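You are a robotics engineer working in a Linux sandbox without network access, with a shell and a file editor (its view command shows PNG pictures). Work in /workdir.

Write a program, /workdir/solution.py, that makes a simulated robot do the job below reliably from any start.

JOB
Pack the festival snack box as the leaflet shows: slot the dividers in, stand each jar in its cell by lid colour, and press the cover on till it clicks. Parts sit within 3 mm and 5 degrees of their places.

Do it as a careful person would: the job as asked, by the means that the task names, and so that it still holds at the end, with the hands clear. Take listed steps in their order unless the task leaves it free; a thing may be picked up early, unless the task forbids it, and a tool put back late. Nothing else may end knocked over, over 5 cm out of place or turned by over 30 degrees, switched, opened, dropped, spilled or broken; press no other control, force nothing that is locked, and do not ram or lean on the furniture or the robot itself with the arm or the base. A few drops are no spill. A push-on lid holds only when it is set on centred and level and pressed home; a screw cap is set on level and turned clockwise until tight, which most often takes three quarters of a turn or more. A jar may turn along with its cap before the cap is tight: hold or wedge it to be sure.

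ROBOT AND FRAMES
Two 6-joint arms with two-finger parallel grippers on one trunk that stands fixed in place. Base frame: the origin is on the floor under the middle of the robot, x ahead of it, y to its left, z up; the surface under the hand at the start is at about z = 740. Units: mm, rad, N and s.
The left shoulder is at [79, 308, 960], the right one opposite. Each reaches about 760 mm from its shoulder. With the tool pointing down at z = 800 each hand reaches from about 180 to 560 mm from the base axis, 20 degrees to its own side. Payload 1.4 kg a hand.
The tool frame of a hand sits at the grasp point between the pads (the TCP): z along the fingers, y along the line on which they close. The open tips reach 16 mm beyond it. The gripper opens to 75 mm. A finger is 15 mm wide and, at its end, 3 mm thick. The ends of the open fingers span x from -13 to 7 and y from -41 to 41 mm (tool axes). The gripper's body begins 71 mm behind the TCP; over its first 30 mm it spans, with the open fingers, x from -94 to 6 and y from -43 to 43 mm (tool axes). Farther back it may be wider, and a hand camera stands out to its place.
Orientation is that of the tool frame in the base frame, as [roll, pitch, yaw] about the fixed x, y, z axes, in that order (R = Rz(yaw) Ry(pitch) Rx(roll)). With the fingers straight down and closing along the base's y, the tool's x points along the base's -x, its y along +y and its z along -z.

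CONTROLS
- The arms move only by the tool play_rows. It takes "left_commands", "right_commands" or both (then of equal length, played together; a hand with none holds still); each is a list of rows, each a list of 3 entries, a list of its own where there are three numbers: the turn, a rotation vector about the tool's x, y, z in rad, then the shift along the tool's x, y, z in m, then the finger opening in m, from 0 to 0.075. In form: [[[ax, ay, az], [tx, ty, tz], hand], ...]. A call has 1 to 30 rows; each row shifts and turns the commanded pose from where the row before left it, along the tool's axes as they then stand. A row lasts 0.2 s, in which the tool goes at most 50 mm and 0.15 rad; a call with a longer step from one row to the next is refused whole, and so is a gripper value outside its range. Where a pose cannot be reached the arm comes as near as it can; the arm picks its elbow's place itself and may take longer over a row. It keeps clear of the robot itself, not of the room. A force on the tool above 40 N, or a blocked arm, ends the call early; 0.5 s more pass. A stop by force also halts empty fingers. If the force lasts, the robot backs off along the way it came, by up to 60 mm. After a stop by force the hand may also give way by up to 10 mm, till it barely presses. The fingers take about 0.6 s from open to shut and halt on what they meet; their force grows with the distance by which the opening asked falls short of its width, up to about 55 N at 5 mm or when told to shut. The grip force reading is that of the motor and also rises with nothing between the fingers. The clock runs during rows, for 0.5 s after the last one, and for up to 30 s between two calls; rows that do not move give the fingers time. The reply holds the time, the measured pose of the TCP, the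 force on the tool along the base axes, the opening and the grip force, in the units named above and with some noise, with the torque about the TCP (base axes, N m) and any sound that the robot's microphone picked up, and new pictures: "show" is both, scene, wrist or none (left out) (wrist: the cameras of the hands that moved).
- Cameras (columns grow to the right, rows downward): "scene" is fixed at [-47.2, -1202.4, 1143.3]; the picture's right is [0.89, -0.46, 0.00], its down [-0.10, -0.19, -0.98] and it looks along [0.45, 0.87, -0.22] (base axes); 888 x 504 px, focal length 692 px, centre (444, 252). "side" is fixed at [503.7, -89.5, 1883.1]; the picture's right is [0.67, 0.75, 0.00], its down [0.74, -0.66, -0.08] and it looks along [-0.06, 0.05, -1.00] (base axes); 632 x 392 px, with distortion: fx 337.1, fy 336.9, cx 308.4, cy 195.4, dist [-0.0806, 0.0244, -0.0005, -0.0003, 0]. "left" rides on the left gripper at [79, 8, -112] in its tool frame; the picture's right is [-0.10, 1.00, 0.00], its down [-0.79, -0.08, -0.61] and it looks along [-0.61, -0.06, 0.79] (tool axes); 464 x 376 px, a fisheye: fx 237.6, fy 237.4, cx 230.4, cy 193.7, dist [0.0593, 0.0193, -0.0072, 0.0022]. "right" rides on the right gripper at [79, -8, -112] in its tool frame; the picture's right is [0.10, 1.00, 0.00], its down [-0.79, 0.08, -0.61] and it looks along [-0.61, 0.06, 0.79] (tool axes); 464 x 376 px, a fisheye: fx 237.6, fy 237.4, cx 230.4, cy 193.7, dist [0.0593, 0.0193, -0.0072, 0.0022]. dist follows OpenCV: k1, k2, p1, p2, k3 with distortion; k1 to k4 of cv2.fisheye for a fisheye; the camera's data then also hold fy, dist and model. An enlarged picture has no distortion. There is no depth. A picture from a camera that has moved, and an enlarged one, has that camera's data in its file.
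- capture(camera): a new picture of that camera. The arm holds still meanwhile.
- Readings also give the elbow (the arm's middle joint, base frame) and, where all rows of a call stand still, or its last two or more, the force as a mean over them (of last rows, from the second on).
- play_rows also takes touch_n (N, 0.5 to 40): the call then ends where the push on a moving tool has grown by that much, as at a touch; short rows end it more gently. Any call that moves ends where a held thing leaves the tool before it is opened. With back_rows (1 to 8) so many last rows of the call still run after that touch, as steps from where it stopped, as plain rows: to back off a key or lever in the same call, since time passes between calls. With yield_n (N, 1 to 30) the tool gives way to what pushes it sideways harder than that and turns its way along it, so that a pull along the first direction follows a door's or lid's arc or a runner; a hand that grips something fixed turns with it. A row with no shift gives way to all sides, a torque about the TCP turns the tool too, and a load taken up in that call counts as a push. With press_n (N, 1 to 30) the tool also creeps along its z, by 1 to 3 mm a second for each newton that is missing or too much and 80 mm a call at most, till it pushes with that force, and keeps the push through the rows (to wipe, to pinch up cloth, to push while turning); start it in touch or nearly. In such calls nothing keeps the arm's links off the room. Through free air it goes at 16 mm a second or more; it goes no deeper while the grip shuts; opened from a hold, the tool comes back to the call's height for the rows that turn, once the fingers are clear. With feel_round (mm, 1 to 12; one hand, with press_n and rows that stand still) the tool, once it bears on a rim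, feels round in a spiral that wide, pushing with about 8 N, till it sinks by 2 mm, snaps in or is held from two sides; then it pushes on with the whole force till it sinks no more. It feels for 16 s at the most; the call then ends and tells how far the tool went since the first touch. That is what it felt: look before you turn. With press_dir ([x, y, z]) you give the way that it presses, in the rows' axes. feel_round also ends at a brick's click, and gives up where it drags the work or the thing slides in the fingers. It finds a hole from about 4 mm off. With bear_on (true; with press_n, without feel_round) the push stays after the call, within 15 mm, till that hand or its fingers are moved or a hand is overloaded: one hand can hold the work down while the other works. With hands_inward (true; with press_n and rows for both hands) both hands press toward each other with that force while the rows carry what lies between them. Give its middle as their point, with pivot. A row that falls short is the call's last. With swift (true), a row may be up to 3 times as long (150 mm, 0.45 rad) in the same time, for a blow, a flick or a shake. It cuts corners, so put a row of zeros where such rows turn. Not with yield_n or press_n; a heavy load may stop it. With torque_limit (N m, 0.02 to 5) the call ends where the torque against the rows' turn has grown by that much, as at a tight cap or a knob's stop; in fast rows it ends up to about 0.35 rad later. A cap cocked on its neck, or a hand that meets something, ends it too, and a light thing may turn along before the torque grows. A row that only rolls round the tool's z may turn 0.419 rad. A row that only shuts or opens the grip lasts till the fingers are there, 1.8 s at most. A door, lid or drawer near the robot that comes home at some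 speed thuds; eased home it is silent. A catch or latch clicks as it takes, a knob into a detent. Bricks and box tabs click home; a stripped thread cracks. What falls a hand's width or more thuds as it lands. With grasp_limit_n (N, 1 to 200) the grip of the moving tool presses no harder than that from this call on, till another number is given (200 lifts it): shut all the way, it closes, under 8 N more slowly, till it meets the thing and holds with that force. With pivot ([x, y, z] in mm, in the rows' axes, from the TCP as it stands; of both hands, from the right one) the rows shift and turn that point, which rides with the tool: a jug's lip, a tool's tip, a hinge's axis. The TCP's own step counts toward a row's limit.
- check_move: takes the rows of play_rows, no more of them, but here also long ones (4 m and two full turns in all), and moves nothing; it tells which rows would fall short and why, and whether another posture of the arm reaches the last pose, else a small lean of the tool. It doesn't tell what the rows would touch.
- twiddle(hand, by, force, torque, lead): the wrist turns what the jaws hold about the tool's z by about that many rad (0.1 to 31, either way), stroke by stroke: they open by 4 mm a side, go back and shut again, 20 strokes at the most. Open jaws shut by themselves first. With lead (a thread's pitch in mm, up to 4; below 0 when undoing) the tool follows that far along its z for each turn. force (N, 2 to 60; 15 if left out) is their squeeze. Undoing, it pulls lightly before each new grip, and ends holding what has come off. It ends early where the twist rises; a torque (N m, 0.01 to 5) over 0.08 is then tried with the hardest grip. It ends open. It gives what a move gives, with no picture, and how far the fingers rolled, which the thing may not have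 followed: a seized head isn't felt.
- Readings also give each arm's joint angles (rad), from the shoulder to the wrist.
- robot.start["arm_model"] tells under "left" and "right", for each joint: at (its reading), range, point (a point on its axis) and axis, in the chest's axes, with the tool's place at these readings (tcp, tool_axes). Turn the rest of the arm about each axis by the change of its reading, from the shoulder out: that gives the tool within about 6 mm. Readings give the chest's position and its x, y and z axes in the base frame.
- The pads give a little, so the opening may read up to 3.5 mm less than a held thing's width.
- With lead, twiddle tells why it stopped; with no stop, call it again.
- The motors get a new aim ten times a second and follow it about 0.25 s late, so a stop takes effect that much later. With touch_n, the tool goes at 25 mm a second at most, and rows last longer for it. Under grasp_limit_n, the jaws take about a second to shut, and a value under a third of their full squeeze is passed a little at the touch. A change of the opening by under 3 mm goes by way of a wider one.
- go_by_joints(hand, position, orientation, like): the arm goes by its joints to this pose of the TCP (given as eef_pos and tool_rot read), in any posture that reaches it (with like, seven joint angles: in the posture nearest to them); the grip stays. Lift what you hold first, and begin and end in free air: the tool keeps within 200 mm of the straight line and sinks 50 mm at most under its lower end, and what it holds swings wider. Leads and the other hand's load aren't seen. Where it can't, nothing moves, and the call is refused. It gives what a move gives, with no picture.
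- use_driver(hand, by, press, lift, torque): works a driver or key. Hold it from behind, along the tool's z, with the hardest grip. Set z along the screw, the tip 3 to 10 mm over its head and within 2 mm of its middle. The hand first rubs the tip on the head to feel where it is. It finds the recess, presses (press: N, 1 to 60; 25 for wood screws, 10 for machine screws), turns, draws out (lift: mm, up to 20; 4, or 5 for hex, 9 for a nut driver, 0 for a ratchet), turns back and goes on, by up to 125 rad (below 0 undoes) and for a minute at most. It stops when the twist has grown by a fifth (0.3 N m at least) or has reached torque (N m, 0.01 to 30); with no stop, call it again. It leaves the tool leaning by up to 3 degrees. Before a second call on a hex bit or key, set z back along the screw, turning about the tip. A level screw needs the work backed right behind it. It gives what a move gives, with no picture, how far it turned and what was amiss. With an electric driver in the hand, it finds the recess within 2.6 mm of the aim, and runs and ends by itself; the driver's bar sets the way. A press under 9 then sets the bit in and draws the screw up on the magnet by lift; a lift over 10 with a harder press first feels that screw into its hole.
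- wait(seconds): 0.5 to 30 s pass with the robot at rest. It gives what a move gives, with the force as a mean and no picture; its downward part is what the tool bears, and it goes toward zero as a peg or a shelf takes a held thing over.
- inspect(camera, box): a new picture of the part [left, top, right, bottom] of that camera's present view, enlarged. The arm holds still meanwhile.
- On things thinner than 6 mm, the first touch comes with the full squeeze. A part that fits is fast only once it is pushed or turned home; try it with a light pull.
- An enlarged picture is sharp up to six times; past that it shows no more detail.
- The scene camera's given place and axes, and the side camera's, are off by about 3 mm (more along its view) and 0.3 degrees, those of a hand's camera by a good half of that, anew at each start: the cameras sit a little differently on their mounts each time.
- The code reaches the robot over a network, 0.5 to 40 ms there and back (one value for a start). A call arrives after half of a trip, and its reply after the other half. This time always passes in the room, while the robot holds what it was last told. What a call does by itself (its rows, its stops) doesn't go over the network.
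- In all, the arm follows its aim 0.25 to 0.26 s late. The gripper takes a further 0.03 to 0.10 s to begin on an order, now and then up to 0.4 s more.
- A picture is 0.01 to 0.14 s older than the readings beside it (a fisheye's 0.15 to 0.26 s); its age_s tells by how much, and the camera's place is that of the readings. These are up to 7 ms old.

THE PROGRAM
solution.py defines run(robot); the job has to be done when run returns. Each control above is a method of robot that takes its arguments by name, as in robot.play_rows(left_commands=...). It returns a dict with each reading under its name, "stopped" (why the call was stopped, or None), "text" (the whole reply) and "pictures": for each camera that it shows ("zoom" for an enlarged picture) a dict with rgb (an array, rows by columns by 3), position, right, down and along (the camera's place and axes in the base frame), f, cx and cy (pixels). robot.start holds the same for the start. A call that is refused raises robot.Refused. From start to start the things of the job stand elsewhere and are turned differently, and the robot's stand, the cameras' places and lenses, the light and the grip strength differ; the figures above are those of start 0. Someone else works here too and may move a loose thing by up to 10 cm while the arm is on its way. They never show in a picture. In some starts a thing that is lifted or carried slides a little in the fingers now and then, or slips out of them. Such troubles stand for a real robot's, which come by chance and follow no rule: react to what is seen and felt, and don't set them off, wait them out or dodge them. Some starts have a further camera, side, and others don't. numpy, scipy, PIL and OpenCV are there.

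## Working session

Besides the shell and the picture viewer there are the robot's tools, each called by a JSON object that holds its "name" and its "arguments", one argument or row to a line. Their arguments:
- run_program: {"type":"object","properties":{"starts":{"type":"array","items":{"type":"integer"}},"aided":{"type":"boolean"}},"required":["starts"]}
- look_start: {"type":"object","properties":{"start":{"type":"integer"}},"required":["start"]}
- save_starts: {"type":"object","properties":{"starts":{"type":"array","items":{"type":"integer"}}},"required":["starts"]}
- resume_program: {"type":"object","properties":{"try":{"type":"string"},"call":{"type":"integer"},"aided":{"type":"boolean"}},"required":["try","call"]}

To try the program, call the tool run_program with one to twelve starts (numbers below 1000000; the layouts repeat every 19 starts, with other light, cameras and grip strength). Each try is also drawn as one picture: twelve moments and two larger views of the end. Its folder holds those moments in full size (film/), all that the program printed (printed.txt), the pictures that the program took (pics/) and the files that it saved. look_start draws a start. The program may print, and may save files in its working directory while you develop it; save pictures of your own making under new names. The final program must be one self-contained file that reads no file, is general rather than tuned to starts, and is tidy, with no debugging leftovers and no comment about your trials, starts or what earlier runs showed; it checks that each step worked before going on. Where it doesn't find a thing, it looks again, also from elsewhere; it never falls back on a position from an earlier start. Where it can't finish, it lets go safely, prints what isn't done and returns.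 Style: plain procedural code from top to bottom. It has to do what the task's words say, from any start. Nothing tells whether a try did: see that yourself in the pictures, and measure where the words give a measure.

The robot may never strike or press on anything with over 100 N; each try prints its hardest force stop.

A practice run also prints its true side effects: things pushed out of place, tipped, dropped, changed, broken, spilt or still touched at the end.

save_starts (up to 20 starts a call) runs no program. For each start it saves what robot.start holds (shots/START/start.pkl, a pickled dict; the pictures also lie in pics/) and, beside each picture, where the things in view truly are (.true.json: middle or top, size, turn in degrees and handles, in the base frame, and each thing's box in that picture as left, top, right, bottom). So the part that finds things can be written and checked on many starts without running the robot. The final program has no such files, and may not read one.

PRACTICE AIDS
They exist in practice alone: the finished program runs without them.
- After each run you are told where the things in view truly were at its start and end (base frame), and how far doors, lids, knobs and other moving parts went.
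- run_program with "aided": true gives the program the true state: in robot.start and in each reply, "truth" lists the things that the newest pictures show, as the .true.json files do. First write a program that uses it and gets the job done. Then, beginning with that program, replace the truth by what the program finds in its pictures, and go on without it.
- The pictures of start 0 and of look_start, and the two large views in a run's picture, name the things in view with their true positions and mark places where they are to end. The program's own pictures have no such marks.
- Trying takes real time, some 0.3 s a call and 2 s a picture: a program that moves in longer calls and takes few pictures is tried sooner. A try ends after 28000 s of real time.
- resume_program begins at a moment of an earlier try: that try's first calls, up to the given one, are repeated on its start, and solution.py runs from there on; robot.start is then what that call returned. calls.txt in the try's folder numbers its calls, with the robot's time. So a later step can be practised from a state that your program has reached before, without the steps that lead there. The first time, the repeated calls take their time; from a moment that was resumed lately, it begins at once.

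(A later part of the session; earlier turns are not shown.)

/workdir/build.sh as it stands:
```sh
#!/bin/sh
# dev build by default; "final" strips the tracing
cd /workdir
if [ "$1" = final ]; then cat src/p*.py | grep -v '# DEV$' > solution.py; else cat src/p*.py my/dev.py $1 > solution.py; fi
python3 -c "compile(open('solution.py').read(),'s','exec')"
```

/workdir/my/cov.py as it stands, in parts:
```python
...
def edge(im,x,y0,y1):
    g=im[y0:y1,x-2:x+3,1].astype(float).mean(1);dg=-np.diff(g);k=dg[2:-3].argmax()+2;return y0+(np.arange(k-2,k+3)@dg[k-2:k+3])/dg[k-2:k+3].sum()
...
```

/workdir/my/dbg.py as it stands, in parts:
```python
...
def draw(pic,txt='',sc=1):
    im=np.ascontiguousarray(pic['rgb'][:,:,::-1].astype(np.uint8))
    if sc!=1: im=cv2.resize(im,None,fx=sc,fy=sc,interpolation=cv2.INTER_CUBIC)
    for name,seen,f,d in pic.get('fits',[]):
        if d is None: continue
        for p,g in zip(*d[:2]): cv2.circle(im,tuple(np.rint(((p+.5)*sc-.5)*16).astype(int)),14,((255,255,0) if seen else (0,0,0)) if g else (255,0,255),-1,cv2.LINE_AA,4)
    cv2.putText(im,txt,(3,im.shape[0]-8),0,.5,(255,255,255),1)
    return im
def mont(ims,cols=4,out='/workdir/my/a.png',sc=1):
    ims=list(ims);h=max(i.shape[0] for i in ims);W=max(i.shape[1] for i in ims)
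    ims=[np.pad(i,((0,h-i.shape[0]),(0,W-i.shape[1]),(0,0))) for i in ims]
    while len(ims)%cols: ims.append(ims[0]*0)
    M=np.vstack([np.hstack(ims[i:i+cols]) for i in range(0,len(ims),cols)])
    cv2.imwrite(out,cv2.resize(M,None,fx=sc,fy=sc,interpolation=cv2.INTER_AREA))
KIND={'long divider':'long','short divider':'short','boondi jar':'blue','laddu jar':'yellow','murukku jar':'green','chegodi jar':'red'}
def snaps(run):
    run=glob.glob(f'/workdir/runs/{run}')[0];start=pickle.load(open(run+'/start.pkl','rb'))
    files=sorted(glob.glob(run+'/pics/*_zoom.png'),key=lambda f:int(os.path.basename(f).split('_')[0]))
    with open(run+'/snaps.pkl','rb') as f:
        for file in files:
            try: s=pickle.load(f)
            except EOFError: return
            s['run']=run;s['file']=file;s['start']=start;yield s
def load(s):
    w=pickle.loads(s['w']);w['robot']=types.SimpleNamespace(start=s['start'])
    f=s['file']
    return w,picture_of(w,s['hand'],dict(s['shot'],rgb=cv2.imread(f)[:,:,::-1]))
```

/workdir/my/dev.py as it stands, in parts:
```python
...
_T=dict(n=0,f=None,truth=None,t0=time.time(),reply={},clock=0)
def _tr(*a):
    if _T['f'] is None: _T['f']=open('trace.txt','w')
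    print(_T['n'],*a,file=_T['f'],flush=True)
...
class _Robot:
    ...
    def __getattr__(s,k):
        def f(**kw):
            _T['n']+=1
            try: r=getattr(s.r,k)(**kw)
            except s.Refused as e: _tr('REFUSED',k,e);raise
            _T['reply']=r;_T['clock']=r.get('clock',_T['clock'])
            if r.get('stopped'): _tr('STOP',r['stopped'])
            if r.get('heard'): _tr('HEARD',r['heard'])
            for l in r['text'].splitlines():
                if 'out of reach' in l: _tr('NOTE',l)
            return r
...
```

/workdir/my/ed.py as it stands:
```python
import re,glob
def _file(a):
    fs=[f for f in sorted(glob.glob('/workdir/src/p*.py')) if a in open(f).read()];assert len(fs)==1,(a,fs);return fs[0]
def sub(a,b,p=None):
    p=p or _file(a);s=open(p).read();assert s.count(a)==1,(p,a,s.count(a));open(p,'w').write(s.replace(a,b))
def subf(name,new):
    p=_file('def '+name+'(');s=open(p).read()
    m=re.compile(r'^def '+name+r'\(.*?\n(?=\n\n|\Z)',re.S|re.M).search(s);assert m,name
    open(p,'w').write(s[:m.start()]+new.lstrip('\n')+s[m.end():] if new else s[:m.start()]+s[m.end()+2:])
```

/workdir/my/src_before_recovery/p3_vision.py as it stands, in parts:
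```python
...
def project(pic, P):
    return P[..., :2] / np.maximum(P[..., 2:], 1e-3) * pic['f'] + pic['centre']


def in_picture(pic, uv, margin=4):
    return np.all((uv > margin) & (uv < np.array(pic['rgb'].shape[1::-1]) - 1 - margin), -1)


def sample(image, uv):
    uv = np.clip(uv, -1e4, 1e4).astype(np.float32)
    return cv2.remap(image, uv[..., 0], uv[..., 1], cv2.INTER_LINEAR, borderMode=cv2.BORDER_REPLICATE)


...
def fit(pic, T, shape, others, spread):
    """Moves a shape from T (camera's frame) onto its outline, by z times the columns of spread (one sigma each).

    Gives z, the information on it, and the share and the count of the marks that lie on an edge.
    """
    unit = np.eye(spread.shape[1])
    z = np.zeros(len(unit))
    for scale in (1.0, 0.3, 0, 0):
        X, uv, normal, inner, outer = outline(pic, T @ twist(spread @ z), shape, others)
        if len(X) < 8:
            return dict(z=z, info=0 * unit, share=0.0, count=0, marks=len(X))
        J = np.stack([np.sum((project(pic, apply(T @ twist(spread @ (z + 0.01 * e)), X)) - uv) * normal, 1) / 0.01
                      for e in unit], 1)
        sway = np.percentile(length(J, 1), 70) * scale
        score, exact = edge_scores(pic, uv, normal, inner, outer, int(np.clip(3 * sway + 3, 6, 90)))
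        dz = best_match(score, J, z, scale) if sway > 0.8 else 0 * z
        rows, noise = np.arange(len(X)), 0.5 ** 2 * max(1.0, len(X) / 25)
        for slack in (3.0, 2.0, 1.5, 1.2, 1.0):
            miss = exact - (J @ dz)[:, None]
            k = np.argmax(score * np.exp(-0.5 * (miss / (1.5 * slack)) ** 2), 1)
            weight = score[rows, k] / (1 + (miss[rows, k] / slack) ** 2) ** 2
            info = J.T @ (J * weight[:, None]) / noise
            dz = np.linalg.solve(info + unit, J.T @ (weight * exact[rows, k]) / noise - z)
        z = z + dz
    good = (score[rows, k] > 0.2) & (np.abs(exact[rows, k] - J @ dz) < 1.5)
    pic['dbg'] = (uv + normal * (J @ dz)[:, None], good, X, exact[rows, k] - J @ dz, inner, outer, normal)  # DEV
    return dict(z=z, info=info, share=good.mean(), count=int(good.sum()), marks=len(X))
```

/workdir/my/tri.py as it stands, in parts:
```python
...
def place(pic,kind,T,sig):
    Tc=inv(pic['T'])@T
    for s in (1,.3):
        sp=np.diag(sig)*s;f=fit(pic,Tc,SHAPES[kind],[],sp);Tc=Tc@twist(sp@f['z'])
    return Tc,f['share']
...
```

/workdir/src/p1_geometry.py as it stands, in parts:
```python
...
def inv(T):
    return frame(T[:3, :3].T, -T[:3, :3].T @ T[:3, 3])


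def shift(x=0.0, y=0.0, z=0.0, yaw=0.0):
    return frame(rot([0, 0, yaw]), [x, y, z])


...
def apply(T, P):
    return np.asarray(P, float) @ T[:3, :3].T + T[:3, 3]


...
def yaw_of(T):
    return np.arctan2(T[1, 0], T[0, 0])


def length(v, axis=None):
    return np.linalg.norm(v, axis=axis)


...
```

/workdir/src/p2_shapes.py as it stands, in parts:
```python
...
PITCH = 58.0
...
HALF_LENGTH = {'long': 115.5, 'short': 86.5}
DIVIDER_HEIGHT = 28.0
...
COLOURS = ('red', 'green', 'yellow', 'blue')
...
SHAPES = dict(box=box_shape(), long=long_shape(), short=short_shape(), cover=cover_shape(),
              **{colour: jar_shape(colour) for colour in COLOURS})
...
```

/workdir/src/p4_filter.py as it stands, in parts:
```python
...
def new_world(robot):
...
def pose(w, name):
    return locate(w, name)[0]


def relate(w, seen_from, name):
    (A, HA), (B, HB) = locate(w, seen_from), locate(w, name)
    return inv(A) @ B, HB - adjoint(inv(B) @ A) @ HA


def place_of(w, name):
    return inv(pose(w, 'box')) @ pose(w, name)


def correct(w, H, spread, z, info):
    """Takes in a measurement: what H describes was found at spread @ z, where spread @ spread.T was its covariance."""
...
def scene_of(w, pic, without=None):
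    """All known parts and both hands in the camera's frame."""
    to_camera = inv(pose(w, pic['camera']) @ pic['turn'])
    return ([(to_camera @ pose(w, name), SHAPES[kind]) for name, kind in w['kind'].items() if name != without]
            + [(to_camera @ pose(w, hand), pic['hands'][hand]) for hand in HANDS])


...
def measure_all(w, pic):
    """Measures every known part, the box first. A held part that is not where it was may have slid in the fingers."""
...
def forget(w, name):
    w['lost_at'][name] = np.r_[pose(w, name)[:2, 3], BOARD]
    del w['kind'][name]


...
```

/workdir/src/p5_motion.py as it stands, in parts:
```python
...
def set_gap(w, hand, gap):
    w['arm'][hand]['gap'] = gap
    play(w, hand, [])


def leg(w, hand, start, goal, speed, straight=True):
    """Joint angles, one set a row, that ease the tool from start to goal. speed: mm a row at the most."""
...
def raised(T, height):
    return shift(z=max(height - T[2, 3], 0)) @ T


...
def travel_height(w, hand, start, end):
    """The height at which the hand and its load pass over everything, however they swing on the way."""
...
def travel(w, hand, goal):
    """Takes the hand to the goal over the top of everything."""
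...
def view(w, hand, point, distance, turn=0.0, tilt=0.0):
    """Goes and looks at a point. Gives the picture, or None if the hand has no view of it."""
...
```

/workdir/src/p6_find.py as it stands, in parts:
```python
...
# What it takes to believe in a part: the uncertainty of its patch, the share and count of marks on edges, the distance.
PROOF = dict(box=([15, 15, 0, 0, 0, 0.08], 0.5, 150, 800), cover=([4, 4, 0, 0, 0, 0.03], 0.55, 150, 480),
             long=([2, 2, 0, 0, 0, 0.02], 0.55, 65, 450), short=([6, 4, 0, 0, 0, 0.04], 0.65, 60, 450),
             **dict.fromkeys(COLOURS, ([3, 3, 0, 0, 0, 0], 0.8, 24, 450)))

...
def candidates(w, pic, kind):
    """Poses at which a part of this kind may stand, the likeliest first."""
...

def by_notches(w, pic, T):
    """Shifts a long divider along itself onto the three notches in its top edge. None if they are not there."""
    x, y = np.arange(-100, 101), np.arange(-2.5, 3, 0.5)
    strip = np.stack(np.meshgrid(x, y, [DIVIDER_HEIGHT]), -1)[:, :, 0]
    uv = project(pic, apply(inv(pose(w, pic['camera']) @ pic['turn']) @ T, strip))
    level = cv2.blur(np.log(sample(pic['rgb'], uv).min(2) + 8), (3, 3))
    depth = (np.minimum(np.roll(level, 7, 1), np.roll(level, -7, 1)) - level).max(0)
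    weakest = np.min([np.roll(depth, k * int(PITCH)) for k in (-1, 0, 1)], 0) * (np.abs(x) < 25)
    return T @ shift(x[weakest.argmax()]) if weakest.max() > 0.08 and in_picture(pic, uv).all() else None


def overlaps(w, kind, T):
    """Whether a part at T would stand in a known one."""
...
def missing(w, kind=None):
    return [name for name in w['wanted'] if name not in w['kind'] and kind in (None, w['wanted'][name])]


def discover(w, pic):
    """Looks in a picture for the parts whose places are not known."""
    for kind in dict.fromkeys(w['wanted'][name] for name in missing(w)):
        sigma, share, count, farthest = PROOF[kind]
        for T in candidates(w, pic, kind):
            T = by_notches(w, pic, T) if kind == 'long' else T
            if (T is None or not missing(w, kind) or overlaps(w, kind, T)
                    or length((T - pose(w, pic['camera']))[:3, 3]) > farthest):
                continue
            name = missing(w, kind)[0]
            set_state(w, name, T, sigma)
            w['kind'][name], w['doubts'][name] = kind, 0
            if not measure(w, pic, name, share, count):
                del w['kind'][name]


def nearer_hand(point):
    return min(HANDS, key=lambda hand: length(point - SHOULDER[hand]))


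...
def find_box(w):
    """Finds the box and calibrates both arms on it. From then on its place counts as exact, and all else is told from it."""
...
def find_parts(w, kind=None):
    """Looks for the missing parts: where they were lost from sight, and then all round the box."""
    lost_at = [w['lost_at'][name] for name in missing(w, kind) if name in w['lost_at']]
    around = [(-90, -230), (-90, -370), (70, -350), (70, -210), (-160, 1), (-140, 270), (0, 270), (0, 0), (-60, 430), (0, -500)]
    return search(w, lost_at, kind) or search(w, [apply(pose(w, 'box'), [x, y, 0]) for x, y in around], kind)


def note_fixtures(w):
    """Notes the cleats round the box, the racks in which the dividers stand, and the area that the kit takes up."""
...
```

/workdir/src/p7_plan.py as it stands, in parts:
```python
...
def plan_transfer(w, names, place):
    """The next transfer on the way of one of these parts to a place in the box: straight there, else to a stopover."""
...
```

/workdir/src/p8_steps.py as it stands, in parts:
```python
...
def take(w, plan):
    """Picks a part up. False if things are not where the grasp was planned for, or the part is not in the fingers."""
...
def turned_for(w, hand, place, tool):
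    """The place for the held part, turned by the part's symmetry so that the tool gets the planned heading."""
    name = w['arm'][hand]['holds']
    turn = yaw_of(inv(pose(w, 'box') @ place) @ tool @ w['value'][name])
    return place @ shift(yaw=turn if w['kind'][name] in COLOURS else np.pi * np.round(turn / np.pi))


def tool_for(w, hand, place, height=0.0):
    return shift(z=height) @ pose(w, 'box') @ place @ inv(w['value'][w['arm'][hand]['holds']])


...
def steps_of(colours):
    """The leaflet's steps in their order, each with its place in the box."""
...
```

```bash
cd /workdir; python3 - <<'EOF'
exec(open('/workdir/my/ed.py').read())
sub("    Gives z, the information on it, and the share and the count of the marks that lie on an edge.\n","    Gives z, the information on it, the visible marks, and which of them lie on an edge.\n")
sub("            return dict(z=z, info=0 * unit, share=0.0, count=0, marks=len(X))","            return dict(z=z, info=0 * unit, marks=X, good=np.zeros(len(X), bool))")
sub("    return dict(z=z, info=info, share=good.mean(), count=int(good.sum()), marks=len(X))\n",'''    return dict(z=z, info=info, marks=X, good=good)


def share_of(found, kind):
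    """The share of the marks that lie on an edge. A divider looks alike all along, so each quarter of it must be there."""
    share = found['good'].sum() / max(len(found['good']), 1)
    if kind not in HALF_LENGTH:
        return share
    quarter = np.digitize(found['marks'][:, 0] / HALF_LENGTH[kind], [-0.5, 0, 0.5])
    return min(share, 1.7 * np.min((np.bincount(quarter, found['good'], 4) + 3) / (np.bincount(quarter, None, 4) + 3)))
''')
subf('measure','''
def measure(w, pic, name, least=None, count=10, surprise=6.0):
    """Looks for a part near its known place. Where enough of its outline is there, the filter takes that in."""
    kind, (T, H) = w['kind'][name], relate(w, pic['camera'], name)
    blur = np.diag([0.15, 0.15, 0.15, 0.001, 0.001, 0.001]) ** 2
    spread = np.linalg.cholesky(H @ w['P'] @ H.T + blur)
    found = fit(pic, inv(pic['turn']) @ T, SHAPES[kind], scene_of(w, pic, name), spread)
    share, least = share_of(found, kind), least or (0.6 if kind in COLOURS else 0.45)
    seen = share >= least and found['good'].sum() >= count and length(found['z']) < surprise
    pic.setdefault('fits', []).append((name, seen, dict(found, share=share, count=found['good'].sum(), marks=len(found['good'])), pic.pop('dbg', None)))  # DEV
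    if seen:
        correct(w, H, spread, found['z'], found['info'])
        pic['seen'].add(name)
    elif len(found['good']) >= 25 and share < 0.35 and length(T[:3, 3]) < 400:
        pic['missed'].add(name)
    return seen
''')
sub("    for kind in dict.fromkeys(w['wanted'][name] for name in missing(w)):\n        sigma, share, count, farthest = PROOF[kind]\n        for T in candidates(w, pic, kind):","    for kind, (sigma, share, count, farthest) in PROOF.items():\n        for T in candidates(w, pic, kind) if missing(w, kind) else ():")
sub('''PROOF = dict(box=([15, 15, 0, 0, 0, 0.08], 0.5, 150, 800), cover=([4, 4, 0, 0, 0, 0.03], 0.55, 150, 480),
             long=([2, 2, 0, 0, 0, 0.02], 0.55, 65, 450), short=([6, 4, 0, 0, 0, 0.04], 0.65, 60, 450),
             **dict.fromkeys(COLOURS, ([3, 3, 0, 0, 0, 0], 0.8, 24, 450)))''','''PROOF = dict(dict.fromkeys(COLOURS, ([3, 3, 0, 0, 0, 0], 0.8, 24, 450)),
             box=([15, 15, 0, 0, 0, 0.08], 0.5, 150, 800), cover=([4, 4, 0, 0, 0, 0.03], 0.55, 150, 480),
             long=([2, 2, 0, 0, 0, 0.02], 0.65, 65, 450), short=([6, 4, 0, 0, 0, 0.04], 0.65, 60, 450))''')
EOF
cat > my/t.py <<'EOF'
exec(open('/workdir/my/dbg.py').read())
for r in sys.argv[1:]:
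  out=[]
  for s in snaps(r):
    if s['n']>(60 if r=='023_start0' else 34): break
    if s['n']<20: continue
    w,pic=load(s)
    for n in ('long 0','long 1'): w['kind'].pop(n,None)
    w['wanted']={'long 0':'long','long 1':'long'}
    measure_all(w,pic);pic['fits']=[];discover(w,pic)
    if pic['fits']: out.append(f"{s['n']}: "+' '.join(f"{f['share']:.2f}/{f['marks']}" for n,ok,f,d in pic['fits'])+' '+''.join(str(place_of(w,n)[:2,3].round()) for n in w['wanted'] if n in w['kind']))
  print(r,' | '.join(out))
EOF
(python3 my/t.py 023_start0 016_start8 012_start1 012_start2 013_start3 > /tmp/a.txt 2>&1 & python3 my/t.py 023_start7 017_start6 017_start12 012_start5 > /tmp/b.txt 2>&1; wait); cat /tmp/a.txt /tmp/b.txt
```

```text
023_start0 21: 0.55/180  | 29: 0.93/193 0.86/195 [-173.    1.][-135.    0.] | 37: 0.59/46 0.54/67  | 45: 0.63/136 0.77/124 [-136.    0.] | 53: 0.74/153 0.90/188 [-174.    0.][-136.    0.]
016_start8 21: 0.80/184 [-136.   -0.] | 30: 0.84/191 [-136.    0.]
Traceback (most recent call last):
  File "/workdir/my/t.py", line 4, in <module>
    for s in snaps(r):
             ~~~~~^^^
  File "<string>", line 20, in snaps
FileNotFoundError: [Errno 2] No such file or directory: '/workdir/runs/012_start1/start.pkl'
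023_start7 21: 0.42/146  | 24: 0.67/115 0.86/188 [-175.   -2.][-137.   -1.] | 33: 0.84/198 0.74/192 [-174.    0.][-136.    0.]
017_start6 22: 0.35/137 0.20/165  | 25: 0.38/190  | 34: 0.85/193 0.68/195 [-174.    1.][-136.    1.]
017_start12 30: 0.88/188 0.70/192 [-174.    0.][-136.    0.]
Traceback (most recent call last):
  File "/workdir/my/t.py", line 4, in <module>
    for s in snaps(r):
             ~~~~~^^^
  File "<string>", line 20, in snaps
FileNotFoundError: [Errno 2] No such file or directory: '/workdir/runs/012_start5/start.pkl'
```

```bash
cd /workdir; python3 - <<'EOF'
exec(open('/workdir/my/ed.py').read())
sub("np.arange(-100, 101), np.arange(-2.5, 3, 0.5)","np.arange(-135, 136), np.arange(-2.5, 3, 0.5)")
sub("0.02], 0.65, 65, 450)","0.02], 0.6, 65, 450)")
EOF
grep -E "discover \[\(" runs/016_start8/trace.txt | cut -c1-200; cat > my/t.py <<'EOF'
exec(open('/workdir/my/dbg.py').read())
ims=[]
for s in snaps('016_start8'):
    if s['n'] in (30,54,55,79,80):
        w,pic=load(s);measure_all(w,pic)
        for T in candidates(w,pic,'long'):
            print(s['n'],(inv(pose(w,'box'))@T)[:2,3],np.degrees(yaw_of(T)),by_notches(w,pic,T) is not None)
        pic['fits']=[];ims.append(draw(pic,str(s['n']),1.3))
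    if s['n']>96: break
mont(ims,3)
EOF
python3 my/t.py
```

```text
3 discover [('box', [470.0, 55.0])] rejected [] 0.6
21 discover [('long 0', [336.0, 49.0]), ('blue 5', [416.0, -275.0]), ('blue 16', [417.0, -200.0]), ('yellow 6', [280.0, -286.0]), ('yellow 15', [540.0, -125.0]), ('green 7', [327.0, -200.0]), ('green 
23 discover [('red 11', [302.0, -368.0]), ('green 14', [537.0, -382.0])] rejected [] 3.3
25 discover [('red 13', [489.0, -214.0])] rejected [] 3.1
32 discover [('short 2', [360.0, 330.0]), ('short 3', [291.0, 331.0]), ('short 4', [326.0, 330.0]), ('cover 17', [488.0, 339.0])] rejected [] 3.3
52 discover [('long 1', [298.0, 50.0])] rejected [] 1.7
30 [-222.44   39.61] 89.04931097838163 False
30 [-162.4  -635.88] -85.70281653651884 False
30 [-224.89 -134.42] 89.04931097838163 False
30 [-213.1  -334.32] 87.61691649055457 False
30 [-170.14    6.07] -88.56760551217295 False
30 [261.84   9.94] -6.921119706030926 False
30 [-136.07   -1.62] 89.04931097838163 True
30 [ -21.05 -338.61] -51.32534882866957 False
54 [-174.09    0.04] 89.04931097838163 False
54 [-212.19   11.7 ] 89.04931097838163 False
54 [ 146.5  -511.12] -78.54084409738357 False
54 [  49.71 -199.97] -54.19013780432367 False
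54 [-136.09    0.38] 89.04931097838163 False
54 [ 221.62 -636.45] -75.67605512172948 False
54 [ 159.92 -446.99] -77.10844960955652 False
54 [ 205.59 -632.59] -77.10844960955652 False
```

View /workdir/my/a.png

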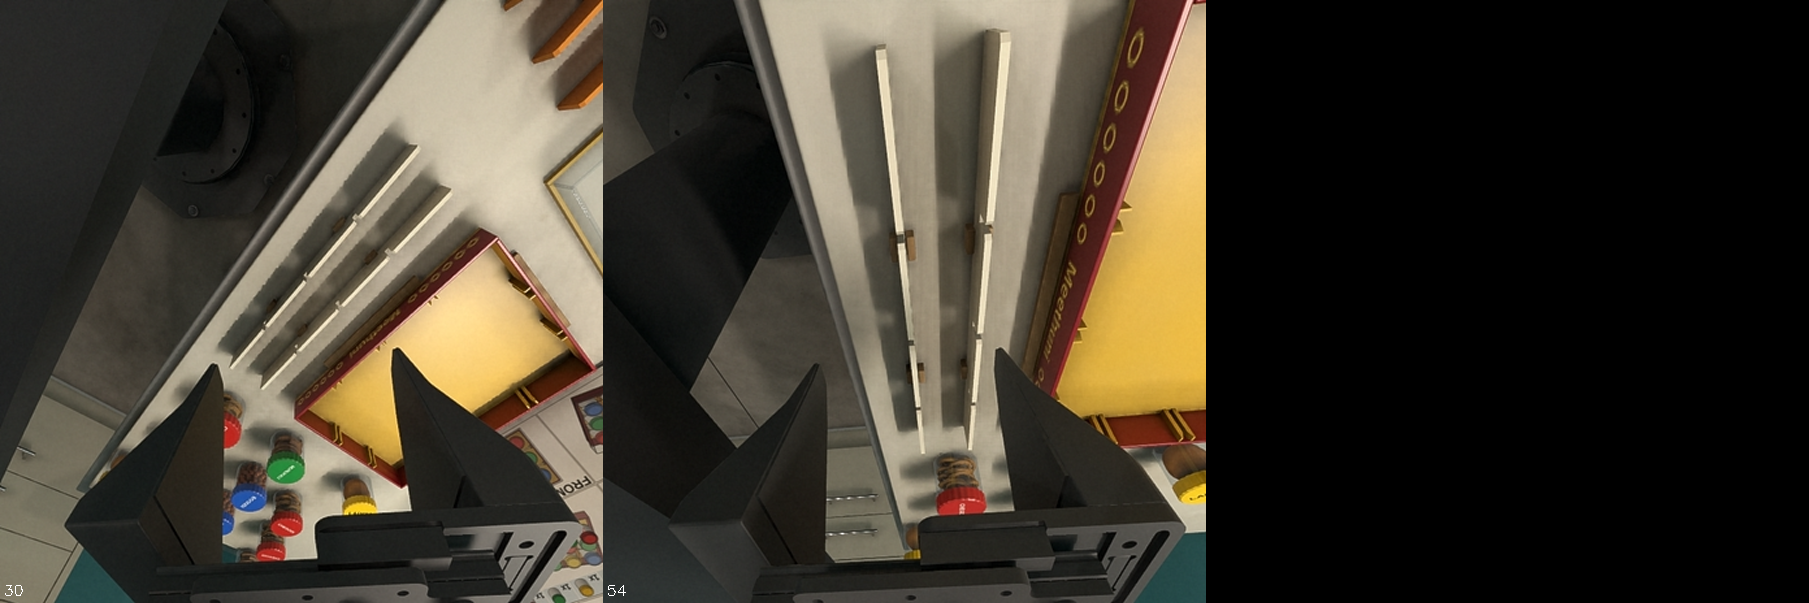

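```bash
cd /workdir; python3 - <<'EOF'
exec(open('/workdir/my/ed.py').read())
subf('by_notches','''
def by_notches(w, pic, T):
    """Shifts a long divider onto the three notches in its top edge. None if they are not there."""
    x, y = np.arange(-135, 136), np.arange(-7, 7.5, 0.5)
    strip = np.stack(np.meshgrid(x, y, [DIVIDER_HEIGHT]), -1)[:, :, 0]
    uv = project(pic, apply(inv(pose(w, pic['camera']) @ pic['turn']) @ T, strip))
    level = cv2.blur(np.log(sample(pic['rgb'], uv).min(2) + 8), (3, 3))
    depth = cv2.dilate(np.minimum(np.roll(level, 7, 1), np.roll(level, -7, 1)) - level, np.ones((7, 1)))
    weakest = np.min([np.roll(depth, k * int(PITCH), 1) for k in (-1, 0, 1)], 0) * (np.abs(x) < 25)
    row, column = np.unravel_index(cv2.blur(weakest, (1, 7)).argmax(), weakest.shape)
    return T @ shift(x[column], y[row]) if weakest[row, column] > 0.08 and in_picture(pic, uv).all() else None
''')
p='/workdir/my/dev.py'
sub("            _T['n']+=1\n","""            _T['n']+=1
            if k=='play_rows' and _T.get('open_at') is not None:
                rows=[v for x,v in kw.items() if x.endswith('_commands')][0];n=_T.pop('open_at')
                if n>=len(rows): _T['open_at']=n-len(rows)
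                else:
                    n=min(n,24);z=[0,0,0];rows[n:]=[[a,t,_T['open_to']/1000] for a,t,g in (rows[n:]+[[z,z,0]]*3)[:3]]+[[z,z,0.0]]*3;_tr('DROPPING in row',n)
""",p)
open(p,'a').write('''
def _drop_on_next_travel(w,hand,goal,frac):
    here=pose(w,hand);h=travel_height(w,hand,here,goal);a,b=raised(here,h),raised(goal,h)
    _T['open_at']=len(leg(w,hand,here,a,35))+int(frac*len(leg(w,hand,a,b,42,False)))-1;_T['open_to']=w['arm'][hand]['grip']['width']+7
''')
EOF
cat > my/x9.py <<'EOF'
def _drops(w,steps,jobs,seed):
    rng=np.random.default_rng(seed)
    for i,frac in jobs:
        step=steps[i];loose=[n for n,k in w['kind'].items() if k==step['kind'] and n not in w['packed']]
        plan=plan_transfer(w,loose,step['place']) if loose else None
        if not plan or not take(w,plan): continue
        hand,name=plan['hand'],plan['name'];place=turned_for(w,hand,plan['put']['place'],plan['put']['tool']);goal=tool_for(w,hand,place,45)
        _drop_on_next_travel(w,hand,goal,frac+rng.uniform(-.1,.1))
        try: travel(w,hand,goal)
        except Slipped: pass
        if w['arm'][hand]['holds']:
            _tr('NOT DROPPED');w['arm'][hand].update(holds=None,weight=0);forget(w,name);set_gap(w,hand,70)
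        T=pose(w,name);del w['wanted'][name];pt=w['lost_at'][name];ns=[]
        for turn,tilt in ((0,0),(.7,.3),(-.7,.3)):
            if view(w,nearer_hand(pt),pt,290,turn,tilt): ns.append(_T['n'])
        with open('drops.pkl','ab') as f: pickle.dump(dict(name=name,kind=step['kind'],T=T,ns=ns),f)
def _run(robot):
    w=new_world(robot);find_box(w)
    steps=steps_of('blue yellow green red green red red green red green yellow blue'.split())
    w['wanted'].update({f"{step['kind']} {number}": step['kind'] for number, step in enumerate(steps)})
    find_parts(w);note_fixtures(w)
    _drops(w,steps,[(1,.15),(4,.15),(16,.1),(15,.2),(14,.35),(17,.2),(3,.45),(1,.6),(12,.55),(11,.8),(2,.8),(8,.1)],int(abs(robot.start['left_eef_pos'][0]*10)))
EOF
./build.sh my/x9.py
```

```text
(no output)
```

{"name": "run_program", "arguments": {
  "starts": [1,3,12,18],
  "aided": true
}}

```text
start 1: the program ran to its end; ended at 675 s after 252 calls; force stops 0; side effects: none; picture: runs/024_start1/film.png
truly, at the start (base frame, mm): long divider middle [392.0, 150.0, 766.0], turned -90.0 degrees; long divider middle [430.0, 150.0, 766.0], turned -90.0 degrees; short divider middle [382.0, 430.0, 766.0], turned -90.0 degrees; short divider middle [417.0, 430.0, 766.0], turned -90.0 degrees; short divider middle [452.0, 430.0, 766.0], turned -90.0 degrees; boondi jar middle [512.0, -175.0, 778.0], turned -90.0 degrees; laddu jar middle [602.0, -25.0, 778.0], turned -90.0 degrees; murukku jar middle [422.0, -100.0, 778.0], turned -90.0 degrees; chegodi jar middle [667.0, -116.0, 778.0], turned -1.0 degrees; murukku jar middle [483.0, -8.0, 778.0], turned -13.0 degrees; chegodi jar middle [410.0, -267.0, 778.0], turned 103.0 degrees; chegodi jar middle [664.0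, -42.0, 778.0], turned 86.0 degrees; murukku jar middle [512.0, -250.0, 778.0], turned -90.0 degrees; chegodi jar middle [422.0, -25.0, 778.0], turned -90.0 degrees; murukku jar middle [612.0, -201.0, 778.0], turned 34.0 degrees; laddu jar middle [441.0, -174.0, 778.0], turned 163.0 degrees
truly, at the end (base frame, mm): long divider middle [390.0, 145.0, 762.0], turned -77.0 degrees; long divider middle [430.0, 150.0, 766.0], turned -90.0 degrees; short divider middle [402.0, 429.0, 759.0], turned -90.0 degrees; short divider middle [504.0, 349.0, 790.0], turned -141.0 degrees; short divider middle [571.0, 147.0, 770.0], turned -161.0 degrees; boondi jar middle [517.0, -173.0, 778.0], turned -89.0 degrees; laddu jar middle [602.0, -25.0, 778.0], turned -90.0 degrees; murukku jar middle [453.0, -81.0, 778.0], turned -89.0 degrees; chegodi jar middle [667.0, -116.0, 778.0], turned -1.0 degrees; murukku jar middle [483.0, 4.0, 778.0], turned -18.0 degrees; chegodi jar middle [410.0, -267.0, 778.0], turned 103.0 degrees; chegodi jar middle [671.0, -38.0, 778.0], turned 86.0 degrees; murukku jar middle [512.0, -250.0, 778.0], turned -90.0 degrees; chegodi jar middle [535.0, 61.0, 782.0], turned -74.0 degrees; murukku jar middle [612.0, -201.0, 778.0], turned 34.0 degrees; laddu jar middle [447.0, -180.0, 778.0], turned 163.0 degrees

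start 3: the program ran to its end; ended at 540 s after 226 calls; force stops 0; side effects: none; picture: runs/024_start3/film.png
truly, at the start (base frame, mm): long divider middle [292.0, 0.0, 766.0], turned -90.0 degrees; long divider middle [330.0, 0.0, 766.0], turned -90.0 degrees; short divider middle [282.0, 280.0, 766.0], turned -90.0 degrees; short divider middle [317.0, 280.0, 766.0], turned -90.0 degrees; short divider middle [352.0, 280.0, 766.0], turned -90.0 degrees; boondi jar middle [412.0, -325.0, 778.0], turned -90.0 degrees; laddu jar middle [546.0, -171.0, 778.0], turned 176.0 degrees; murukku jar middle [347.0, -242.0, 778.0], turned 1.0 degrees; chegodi jar middle [482.0, -313.0, 778.0], turned -42.0 degrees; murukku jar middle [445.0, -192.0, 778.0], turned 92.0 degrees; chegodi jar middle [264.0, -390.0, 778.0], turned 137.0 degrees; chegodi jar middle [583.0, -267.0, 778.0], turned -72.0 degrees; murukku jar middle [423.0, -428.0, 778.0], turned -118.0 degrees; chegodi jar middle [322.0, -175.0, 778.0], turned -90.0 degrees; murukku jar middle [545.0, -430.0, 778.0], turned -134.0 degrees; laddu jar middle [294.0, -315.0, 778.0], turned 2.0 degrees
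truly, at the end (base frame, mm): long divider middle [296.0, 6.0, 775.0], turned -90.0 degrees; long divider middle [351.0, 14.0, 753.0], turned -90.0 degrees; short divider middle [285.0, 279.0, 775.0], turned -90.0 degrees; short divider middle [379.0, 259.0, 765.0], turned -85.0 degrees; short divider middle [465.0, 8.0, 757.0], turned -23.0 degrees; boondi jar middle [420.0, -325.0, 778.0], turned -90.0 degrees; laddu jar middle [546.0, -171.0, 778.0], turned 176.0 degrees; murukku jar middle [412.0, -164.0, 774.0], turned 159.0 degrees; chegodi jar middle [486.0, -65.0, 782.0], turned -17.0 degrees; murukku jar middle [456.0, -179.0, 778.0], turned 96.0 degrees; chegodi jar middle [273.0, -396.0, 778.0], turned 136.0 degrees; chegodi jar middle [583.0, -267.0, 778.0], turned -72.0 degrees; murukku jar middle [423.0, -428.0, 778.0], turned -118.0 degrees; chegodi jar middle [279.0, -158.0, 774.0], turned -112.0 degrees; murukku jar middle [545.0, -430.0, 778.0], turned -134.0 degrees; laddu jar middle [297.0, -313.0, 778.0], turned 3.0 degrees

start 12: the program ran to its end; ended at 623 s after 234 calls; force stops 0; side effects: none; picture: runs/024_start12/film.png
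truly, at the start (base frame, mm): long divider middle [342.0, 50.0, 766.0], turned -90.0 degrees; long divider middle [380.0, 50.0, 766.0], turned -90.0 degrees; short divider middle [332.0, 330.0, 766.0], turned -90.0 degrees; short divider middle [367.0, 330.0, 766.0], turned -90.0 degrees; short divider middle [402.0, 330.0, 766.0], turned -90.0 degrees; boondi jar middle [462.0, -275.0, 778.0], turned -90.0 degrees; laddu jar middle [631.0, -121.0, 778.0], turned -120.0 degrees; murukku jar middle [382.0, -191.0, 778.0], turned 62.0 degrees; chegodi jar middle [624.0, -291.0, 778.0], turned 38.0 degrees; murukku jar middle [462.0, -125.0, 778.0], turned -90.0 degrees; chegodi jar middle [327.0, -353.0, 778.0], turned 101.0 degrees; chegodi jar middle [594.0, -192.0, 778.0], turned 22.0 degrees; murukku jar middle [473.0, -339.0, 778.0], turned 82.0 degrees; chegodi jar middle [372.0, -125.0, 778.0], turned -90.0 degrees; murukku jar middle [598.0, -370.0, 778.0], turned 159.0 degrees; laddu jar middle [404.0, -300.0, 778.0], turned -96.0 degrees
truly, at the end (base frame, mm): long divider middle [329.0, 47.0, 759.0], turned -90.0 degrees; long divider middle [380.0, 50.0, 766.0], turned -90.0 degrees; short divider middle [352.0, 331.0, 759.0], turned -90.0 degrees; short divider middle [476.0, 237.0, 790.0], turned -123.0 degrees; short divider middle [532.0, 89.0, 783.0], turned -144.0 degrees; boondi jar middle [462.0, -275.0, 778.0], turned -90.0 degrees; laddu jar middle [631.0, -121.0, 778.0], turned -120.0 degrees; murukku jar middle [382.0, -191.0, 778.0], turned 62.0 degrees; chegodi jar middle [624.0, -291.0, 778.0], turned 38.0 degrees; murukku jar middle [470.0, -122.0, 778.0], turned -90.0 degrees; chegodi jar middle [327.0, -353.0, 778.0], turned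 101.0 degrees; chegodi jar middle [604.0, -191.0, 778.0], turned 22.0 degrees; murukku jar middle [550.0, -325.0, 774.0], turned 131.0 degrees; chegodi jar middle [461.0, 82.0, 778.0], turned -69.0 degrees; murukku jar middle [598.0, -370.0, 778.0], turned 158.0 degrees; laddu jar middle [406.0, -298.0, 778.0], turned -96.0 degrees

start 18: the program ran to its end; ended at 502 s after 200 calls; force stops 0; side effects: none; picture: runs/024_start18/film.png
truly, at the start (base frame, mm): long divider middle [342.0, 150.0, 766.0], turned -90.0 degrees; long divider middle [380.0, 150.0, 766.0], turned -90.0 degrees; short divider middle [332.0, 430.0, 766.0], turned -90.0 degrees; short divider middle [367.0, 430.0, 766.0], turned -90.0 degrees; short divider middle [402.0, 430.0, 766.0], turned -90.0 degrees; boondi jar middle [454.0, -168.0, 778.0], turned -14.0 degrees; laddu jar middle [546.0, -66.0, 778.0], turned -172.0 degrees; murukku jar middle [372.0, -100.0, 778.0], turned -90.0 degrees; chegodi jar middle [582.0, -177.0, 778.0], turned 167.0 degrees; murukku jar middle [462.0, -25.0, 778.0], turned -90.0 degrees; chegodi jar middle [385.0, -239.0, 778.0], turned -6.0 degrees; chegodi jar middle [636.0, -89.0, 778.0], turned -139.0 degrees; murukku jar middle [462.0, -250.0, 778.0], turned -90.0 degrees; chegodi jar middle [372.0, -25.0, 778.0], turned -90.0 degrees; murukku jar middle [528.0, -286.0, 778.0], turned -31.0 degrees; laddu jar middle [371.0, -164.0, 778.0], turned 10.0 degrees
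truly, at the end (base frame, mm): long divider middle [352.0, 145.0, 766.0], turned -90.0 degrees; long divider middle [404.0, 148.0, 766.0], turned -90.0 degrees; short divider middle [333.0, 430.0, 766.0], turned -90.0 degrees; short divider middle [411.0, 382.0, 765.0], turned -92.0 degrees; short divider middle [401.0, 430.0, 766.0], turned -90.0 degrees; boondi jar middle [520.0, -175.0, 778.0], turned -11.0 degrees; laddu jar middle [546.0, -66.0, 778.0], turned -172.0 degrees; murukku jar middle [385.0, -92.0, 778.0], turned -88.0 degrees; chegodi jar middle [582.0, -177.0, 778.0], turned 167.0 degrees; murukku jar middle [465.0, -23.0, 778.0], turned -90.0 degrees; chegodi jar middle [385.0, -239.0, 778.0], turned -6.0 degrees; chegodi jar middle [644.0, -87.0, 778.0], turned -139.0 degrees; murukku jar middle [462.0, -250.0, 778.0], turned -90.0 degrees; chegodi jar middle [487.0, 70.0, 782.0], turned -69.0 degrees; murukku jar middle [528.0, -286.0, 778.0], turned -31.0 degrees; laddu jar middle [374.0, -166.0, 778.0], turned 10.0 degrees
```

```bash
cd /workdir; cat >> my/dbg.py <<'EOF'
def pk(f):
    out=[]
    with open(f,'rb') as h:
        while True:
            try: out.append(pickle.load(h))
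            except EOFError: return out
def drops(run):
    S={s['n']:s for s in snaps(run)}
    for d in pk(f'/workdir/runs/{run}/drops.pkl'):
        d['snaps']=[S[n] for n in d['ns']];d['run']=run
        if not d['ns']: print('no view',run,d['name']);continue
        tr0=d['snaps'][0]['start']['truth'];d['origin']=np.array(min(t['centre'] for t in tr0 if 'long' in t['name']))+[175,0,-14]
        old=[t['centre'] for n,s in S.items() if n<d['ns'][0] for t in s['truth'] if 'centre' in t]+[t['centre'] for t in tr0 if 'centre' in t]
        new=[t for s in d['snaps'] for t in s['truth'] if KIND.get(t['name'])==d['kind'] and min(length(np.array(old)-t['centre'],1))>2.5]
        d['true']=new[-1] if new else None
        yield d
EOF
cat > my/t.py <<'EOF'
exec(open('/workdir/my/dbg.py').read())
ims=[]
for r in ('024_start1','024_start3','024_start12','024_start18'):
  for d in drops(r):
    t=d['true'];print(r[4:],d['ns'],d['name'],d['T'][:3,3].round(),t and (np.array(t['centre'])-d['origin'],t['yaw'],t['tilt'],np.array(t['foot_top_z'])-752))
    if d['kind'] in ('long','cover'):
        w,pic=load(d['snaps'][0]);ims.append(draw(pic,r[4:]+' '+str(d['ns'][0]),1))
mont(ims,4)
EOF
python3 my/t.py; grep -E "TAKE ->|NOT DROP|PLAN" runs/024*/trace.txt | cut -c1-100
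```

```text
start1 [43, 49, 51] long 1 [435.  96. 796.] (array([-177.,   -5.,   10.]), -77.0, 90, array([ 9., 12.]))
start1 [65, 67, 69] short 4 [421. 399. 803.] (array([-165.,  279.,   10.]), -90.0, 84, array([ 7., 13.]))
start1 [78, 80, 82] blue 5 [ 531. -129.  851.] (array([ -50., -323.,   26.]), -89.0, 0, array([ 0., 52.]))
start1 [101, 103, 105] yellow 6 [ 490. -110.  852.] (array([-120., -330.,   26.]), 163.0, 0, array([ 0., 52.]))
start1 [118, 120, 122] green 14 [517. 103. 849.] (array([ -84., -146.,   26.]), -18.0, 0, array([ 0., 52.]))
start1 [133, 135, 137] cover 17 [598. 374. 836.] None
start1 [147, 149, 152] short 3 [532. 272. 802.] (array([-63., 199.,  38.]), -141.0, 90, array([37., 40.]))
start1 [195, 197, 199] green 7 [527.  -0. 847.] (array([-114., -231.,   26.]), -89.0, 0, array([ 0., 52.]))
start1 [210, 215, 217] red 8 [571. 123. 848.] (array([-31., -82.,  30.]), -69.0, 0, array([ 4., 56.]))
start1 [227, 229, 231] short 2 [557. 103. 778.] (array([ 4., -3., 18.]), -161.0, 18, array([ 4., 32.]))
start1 [244, 250, 252] red 10 [671. -42. 849.] (array([ 104., -188.,   26.]), 86.0, 0, array([ 0., 52.]))
start3 [44, 46, 48] long 0 [315.   3. 871.] (array([-171.,    6.,   23.]), -90.0, 0, array([ 9., 37.]))
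start3 [61, 63, 65] short 4 [322. 276. 808.] (array([-182.,  279.,   23.]), -90.0, 0, array([ 9., 37.]))
start3 [74, 79, 81] blue 5 [ 411. -310.  847.] (array([ -47., -325.,   26.]), -90.0, 0, array([ 0., 52.]))
start3 [89, 94, 96] yellow 6 [ 337. -277.  860.] (array([-170., -313.,   26.]), 3.0, 0, array([ 0., 52.]))
start3 [107, 109, 111] green 14 [444. -99. 851.] (array([ -14., -177.,   26.]), 92.0, 0, array([ 0., 52.]))
start3 [123, 125, 127] cover 17 [505. 192. 840.] None
start3 [139, 141, 143] short 3 [411. 212. 828.] (array([-88., 259.,  13.]), -85.0, 24, array([ 0., 27.]))
start3 [156, 158, 160] long 1 [431.  -0. 869.] (array([-116.,   14.,    1.]), -90.0, 90, array([0., 3.]))
start3 [168, 173, 175] green 7 [ 436. -149.  858.] (array([ -11., -179.,   26.]), 96.0, 0, array([ 0., 52.]))
start3 [186, 188, 190] red 11 [465. -32. 847.] (array([ 19., -65.,  30.]), -17.0, 0, array([ 4., 56.]))
start3 [206, 208, 210] short 2 [451. -20. 769.] (array([-2.,  8.,  5.]), -23.0, 90, array([4., 7.]))
start3 [222, 224, 226] red 10 [ 374. -485.  787.] (array([-194., -396.,   26.]), 136.0, 0, array([ 0., 52.]))
start12 [38, 43, 45] long 0 [391.  38. 872.] (array([-172.,   -2.,   23.]), -90.0, 0, array([ 9., 37.]))
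start12 [60, 62, 64] short 4 [345. 311. 791.] (array([-164.,  281.,    7.]), -90.0, 66, array([ 0., 14.]))
start12 [75, 80, 82] yellow 6 [ 438. -247.  854.] (array([-111., -348.,   26.]), -96.0, 0, array([ 0., 52.]))
start12 [94, 96, 98] green 9 [ 523. -194.  856.] (array([  34., -375.,   22.]), 132.0, 90, array([-6., 50.]))
start12 [111, 113, 115] cover 17 [541. 302. 838.] None
start12 [135, 137, 140] short 3 [479. 170. 810.] (array([-41., 187.,  38.]), -123.0, 90, array([37., 40.]))
start12 [180, 185, 187] green 14 [507. -59. 848.] (array([ -47., -172.,   26.]), -90.0, 0, array([ 0., 52.]))
start12 [200, 202, 204] red 8 [505.   3. 846.] (array([-56.,  32.,  26.]), -69.0, 90, array([-4., 55.]))
start12 [214, 216, 218] short 2 [505.  30. 791.] (array([15., 39., 31.]), -144.0, 35, array([ 4., 59.]))
start12 [228, 231, 234] red 13 [ 592. -173.  847.] (array([  87., -241.,   26.]), 22.0, 0, array([ 0., 52.]))
start18 [41, 46, 48] long 0 [377. 141. 872.] (array([-165.,   -5.,   14.]), -90.0, 0, array([ 0., 28.]))
start18 [61, 63, 65] short 3 [373. 410. 792.] None
start18 [83, 85, 87] yellow 6 [ 404. -133.  848.] (array([-143., -316.,   26.]), 10.0, 0, array([ 0., 52.]))
start18 [101, 103, 105] green 7 [434. -15. 849.] (array([-132., -242.,   26.]), -88.0, 0, array([ 0., 52.]))
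start18 [117, 119, 121] cover 17 [555. 392. 840.] None
start18 [131, 136, 138] short 2 [476. 313. 801.] (array([-106.,  232.,   13.]), -92.0, 33, array([ 0., 25.]))
start18 [149, 151, 153] long 1 [490. 144. 872.] (array([-113.,   -2.,   14.]), -90.0, 0, array([ 0., 28.]))
start18 [164, 166, 168] green 12 [512.  36. 843.] (array([ -52., -173.,   26.]), -90.0, 0, array([ 0., 52.]))
start18 [179, 181, 183] red 10 [526. 117. 843.] (array([-30., -80.,  30.]), -69.0, 0, array([ 4., 56.]))
start18 [193, 195, 200] red 13 [637. -70. 852.] (array([ 127., -237.,   26.]), -139.0, 0, array([ 0., 52.]))
runs/024_start1/trace.txt:180 TAKE -> False
runs/024_start12/trace.txt:67 TAKE -> False
runs/024_start12/trace.txt:167 TAKE -> False
runs/024_start18/trace.txt:68 TAKE -> False
```

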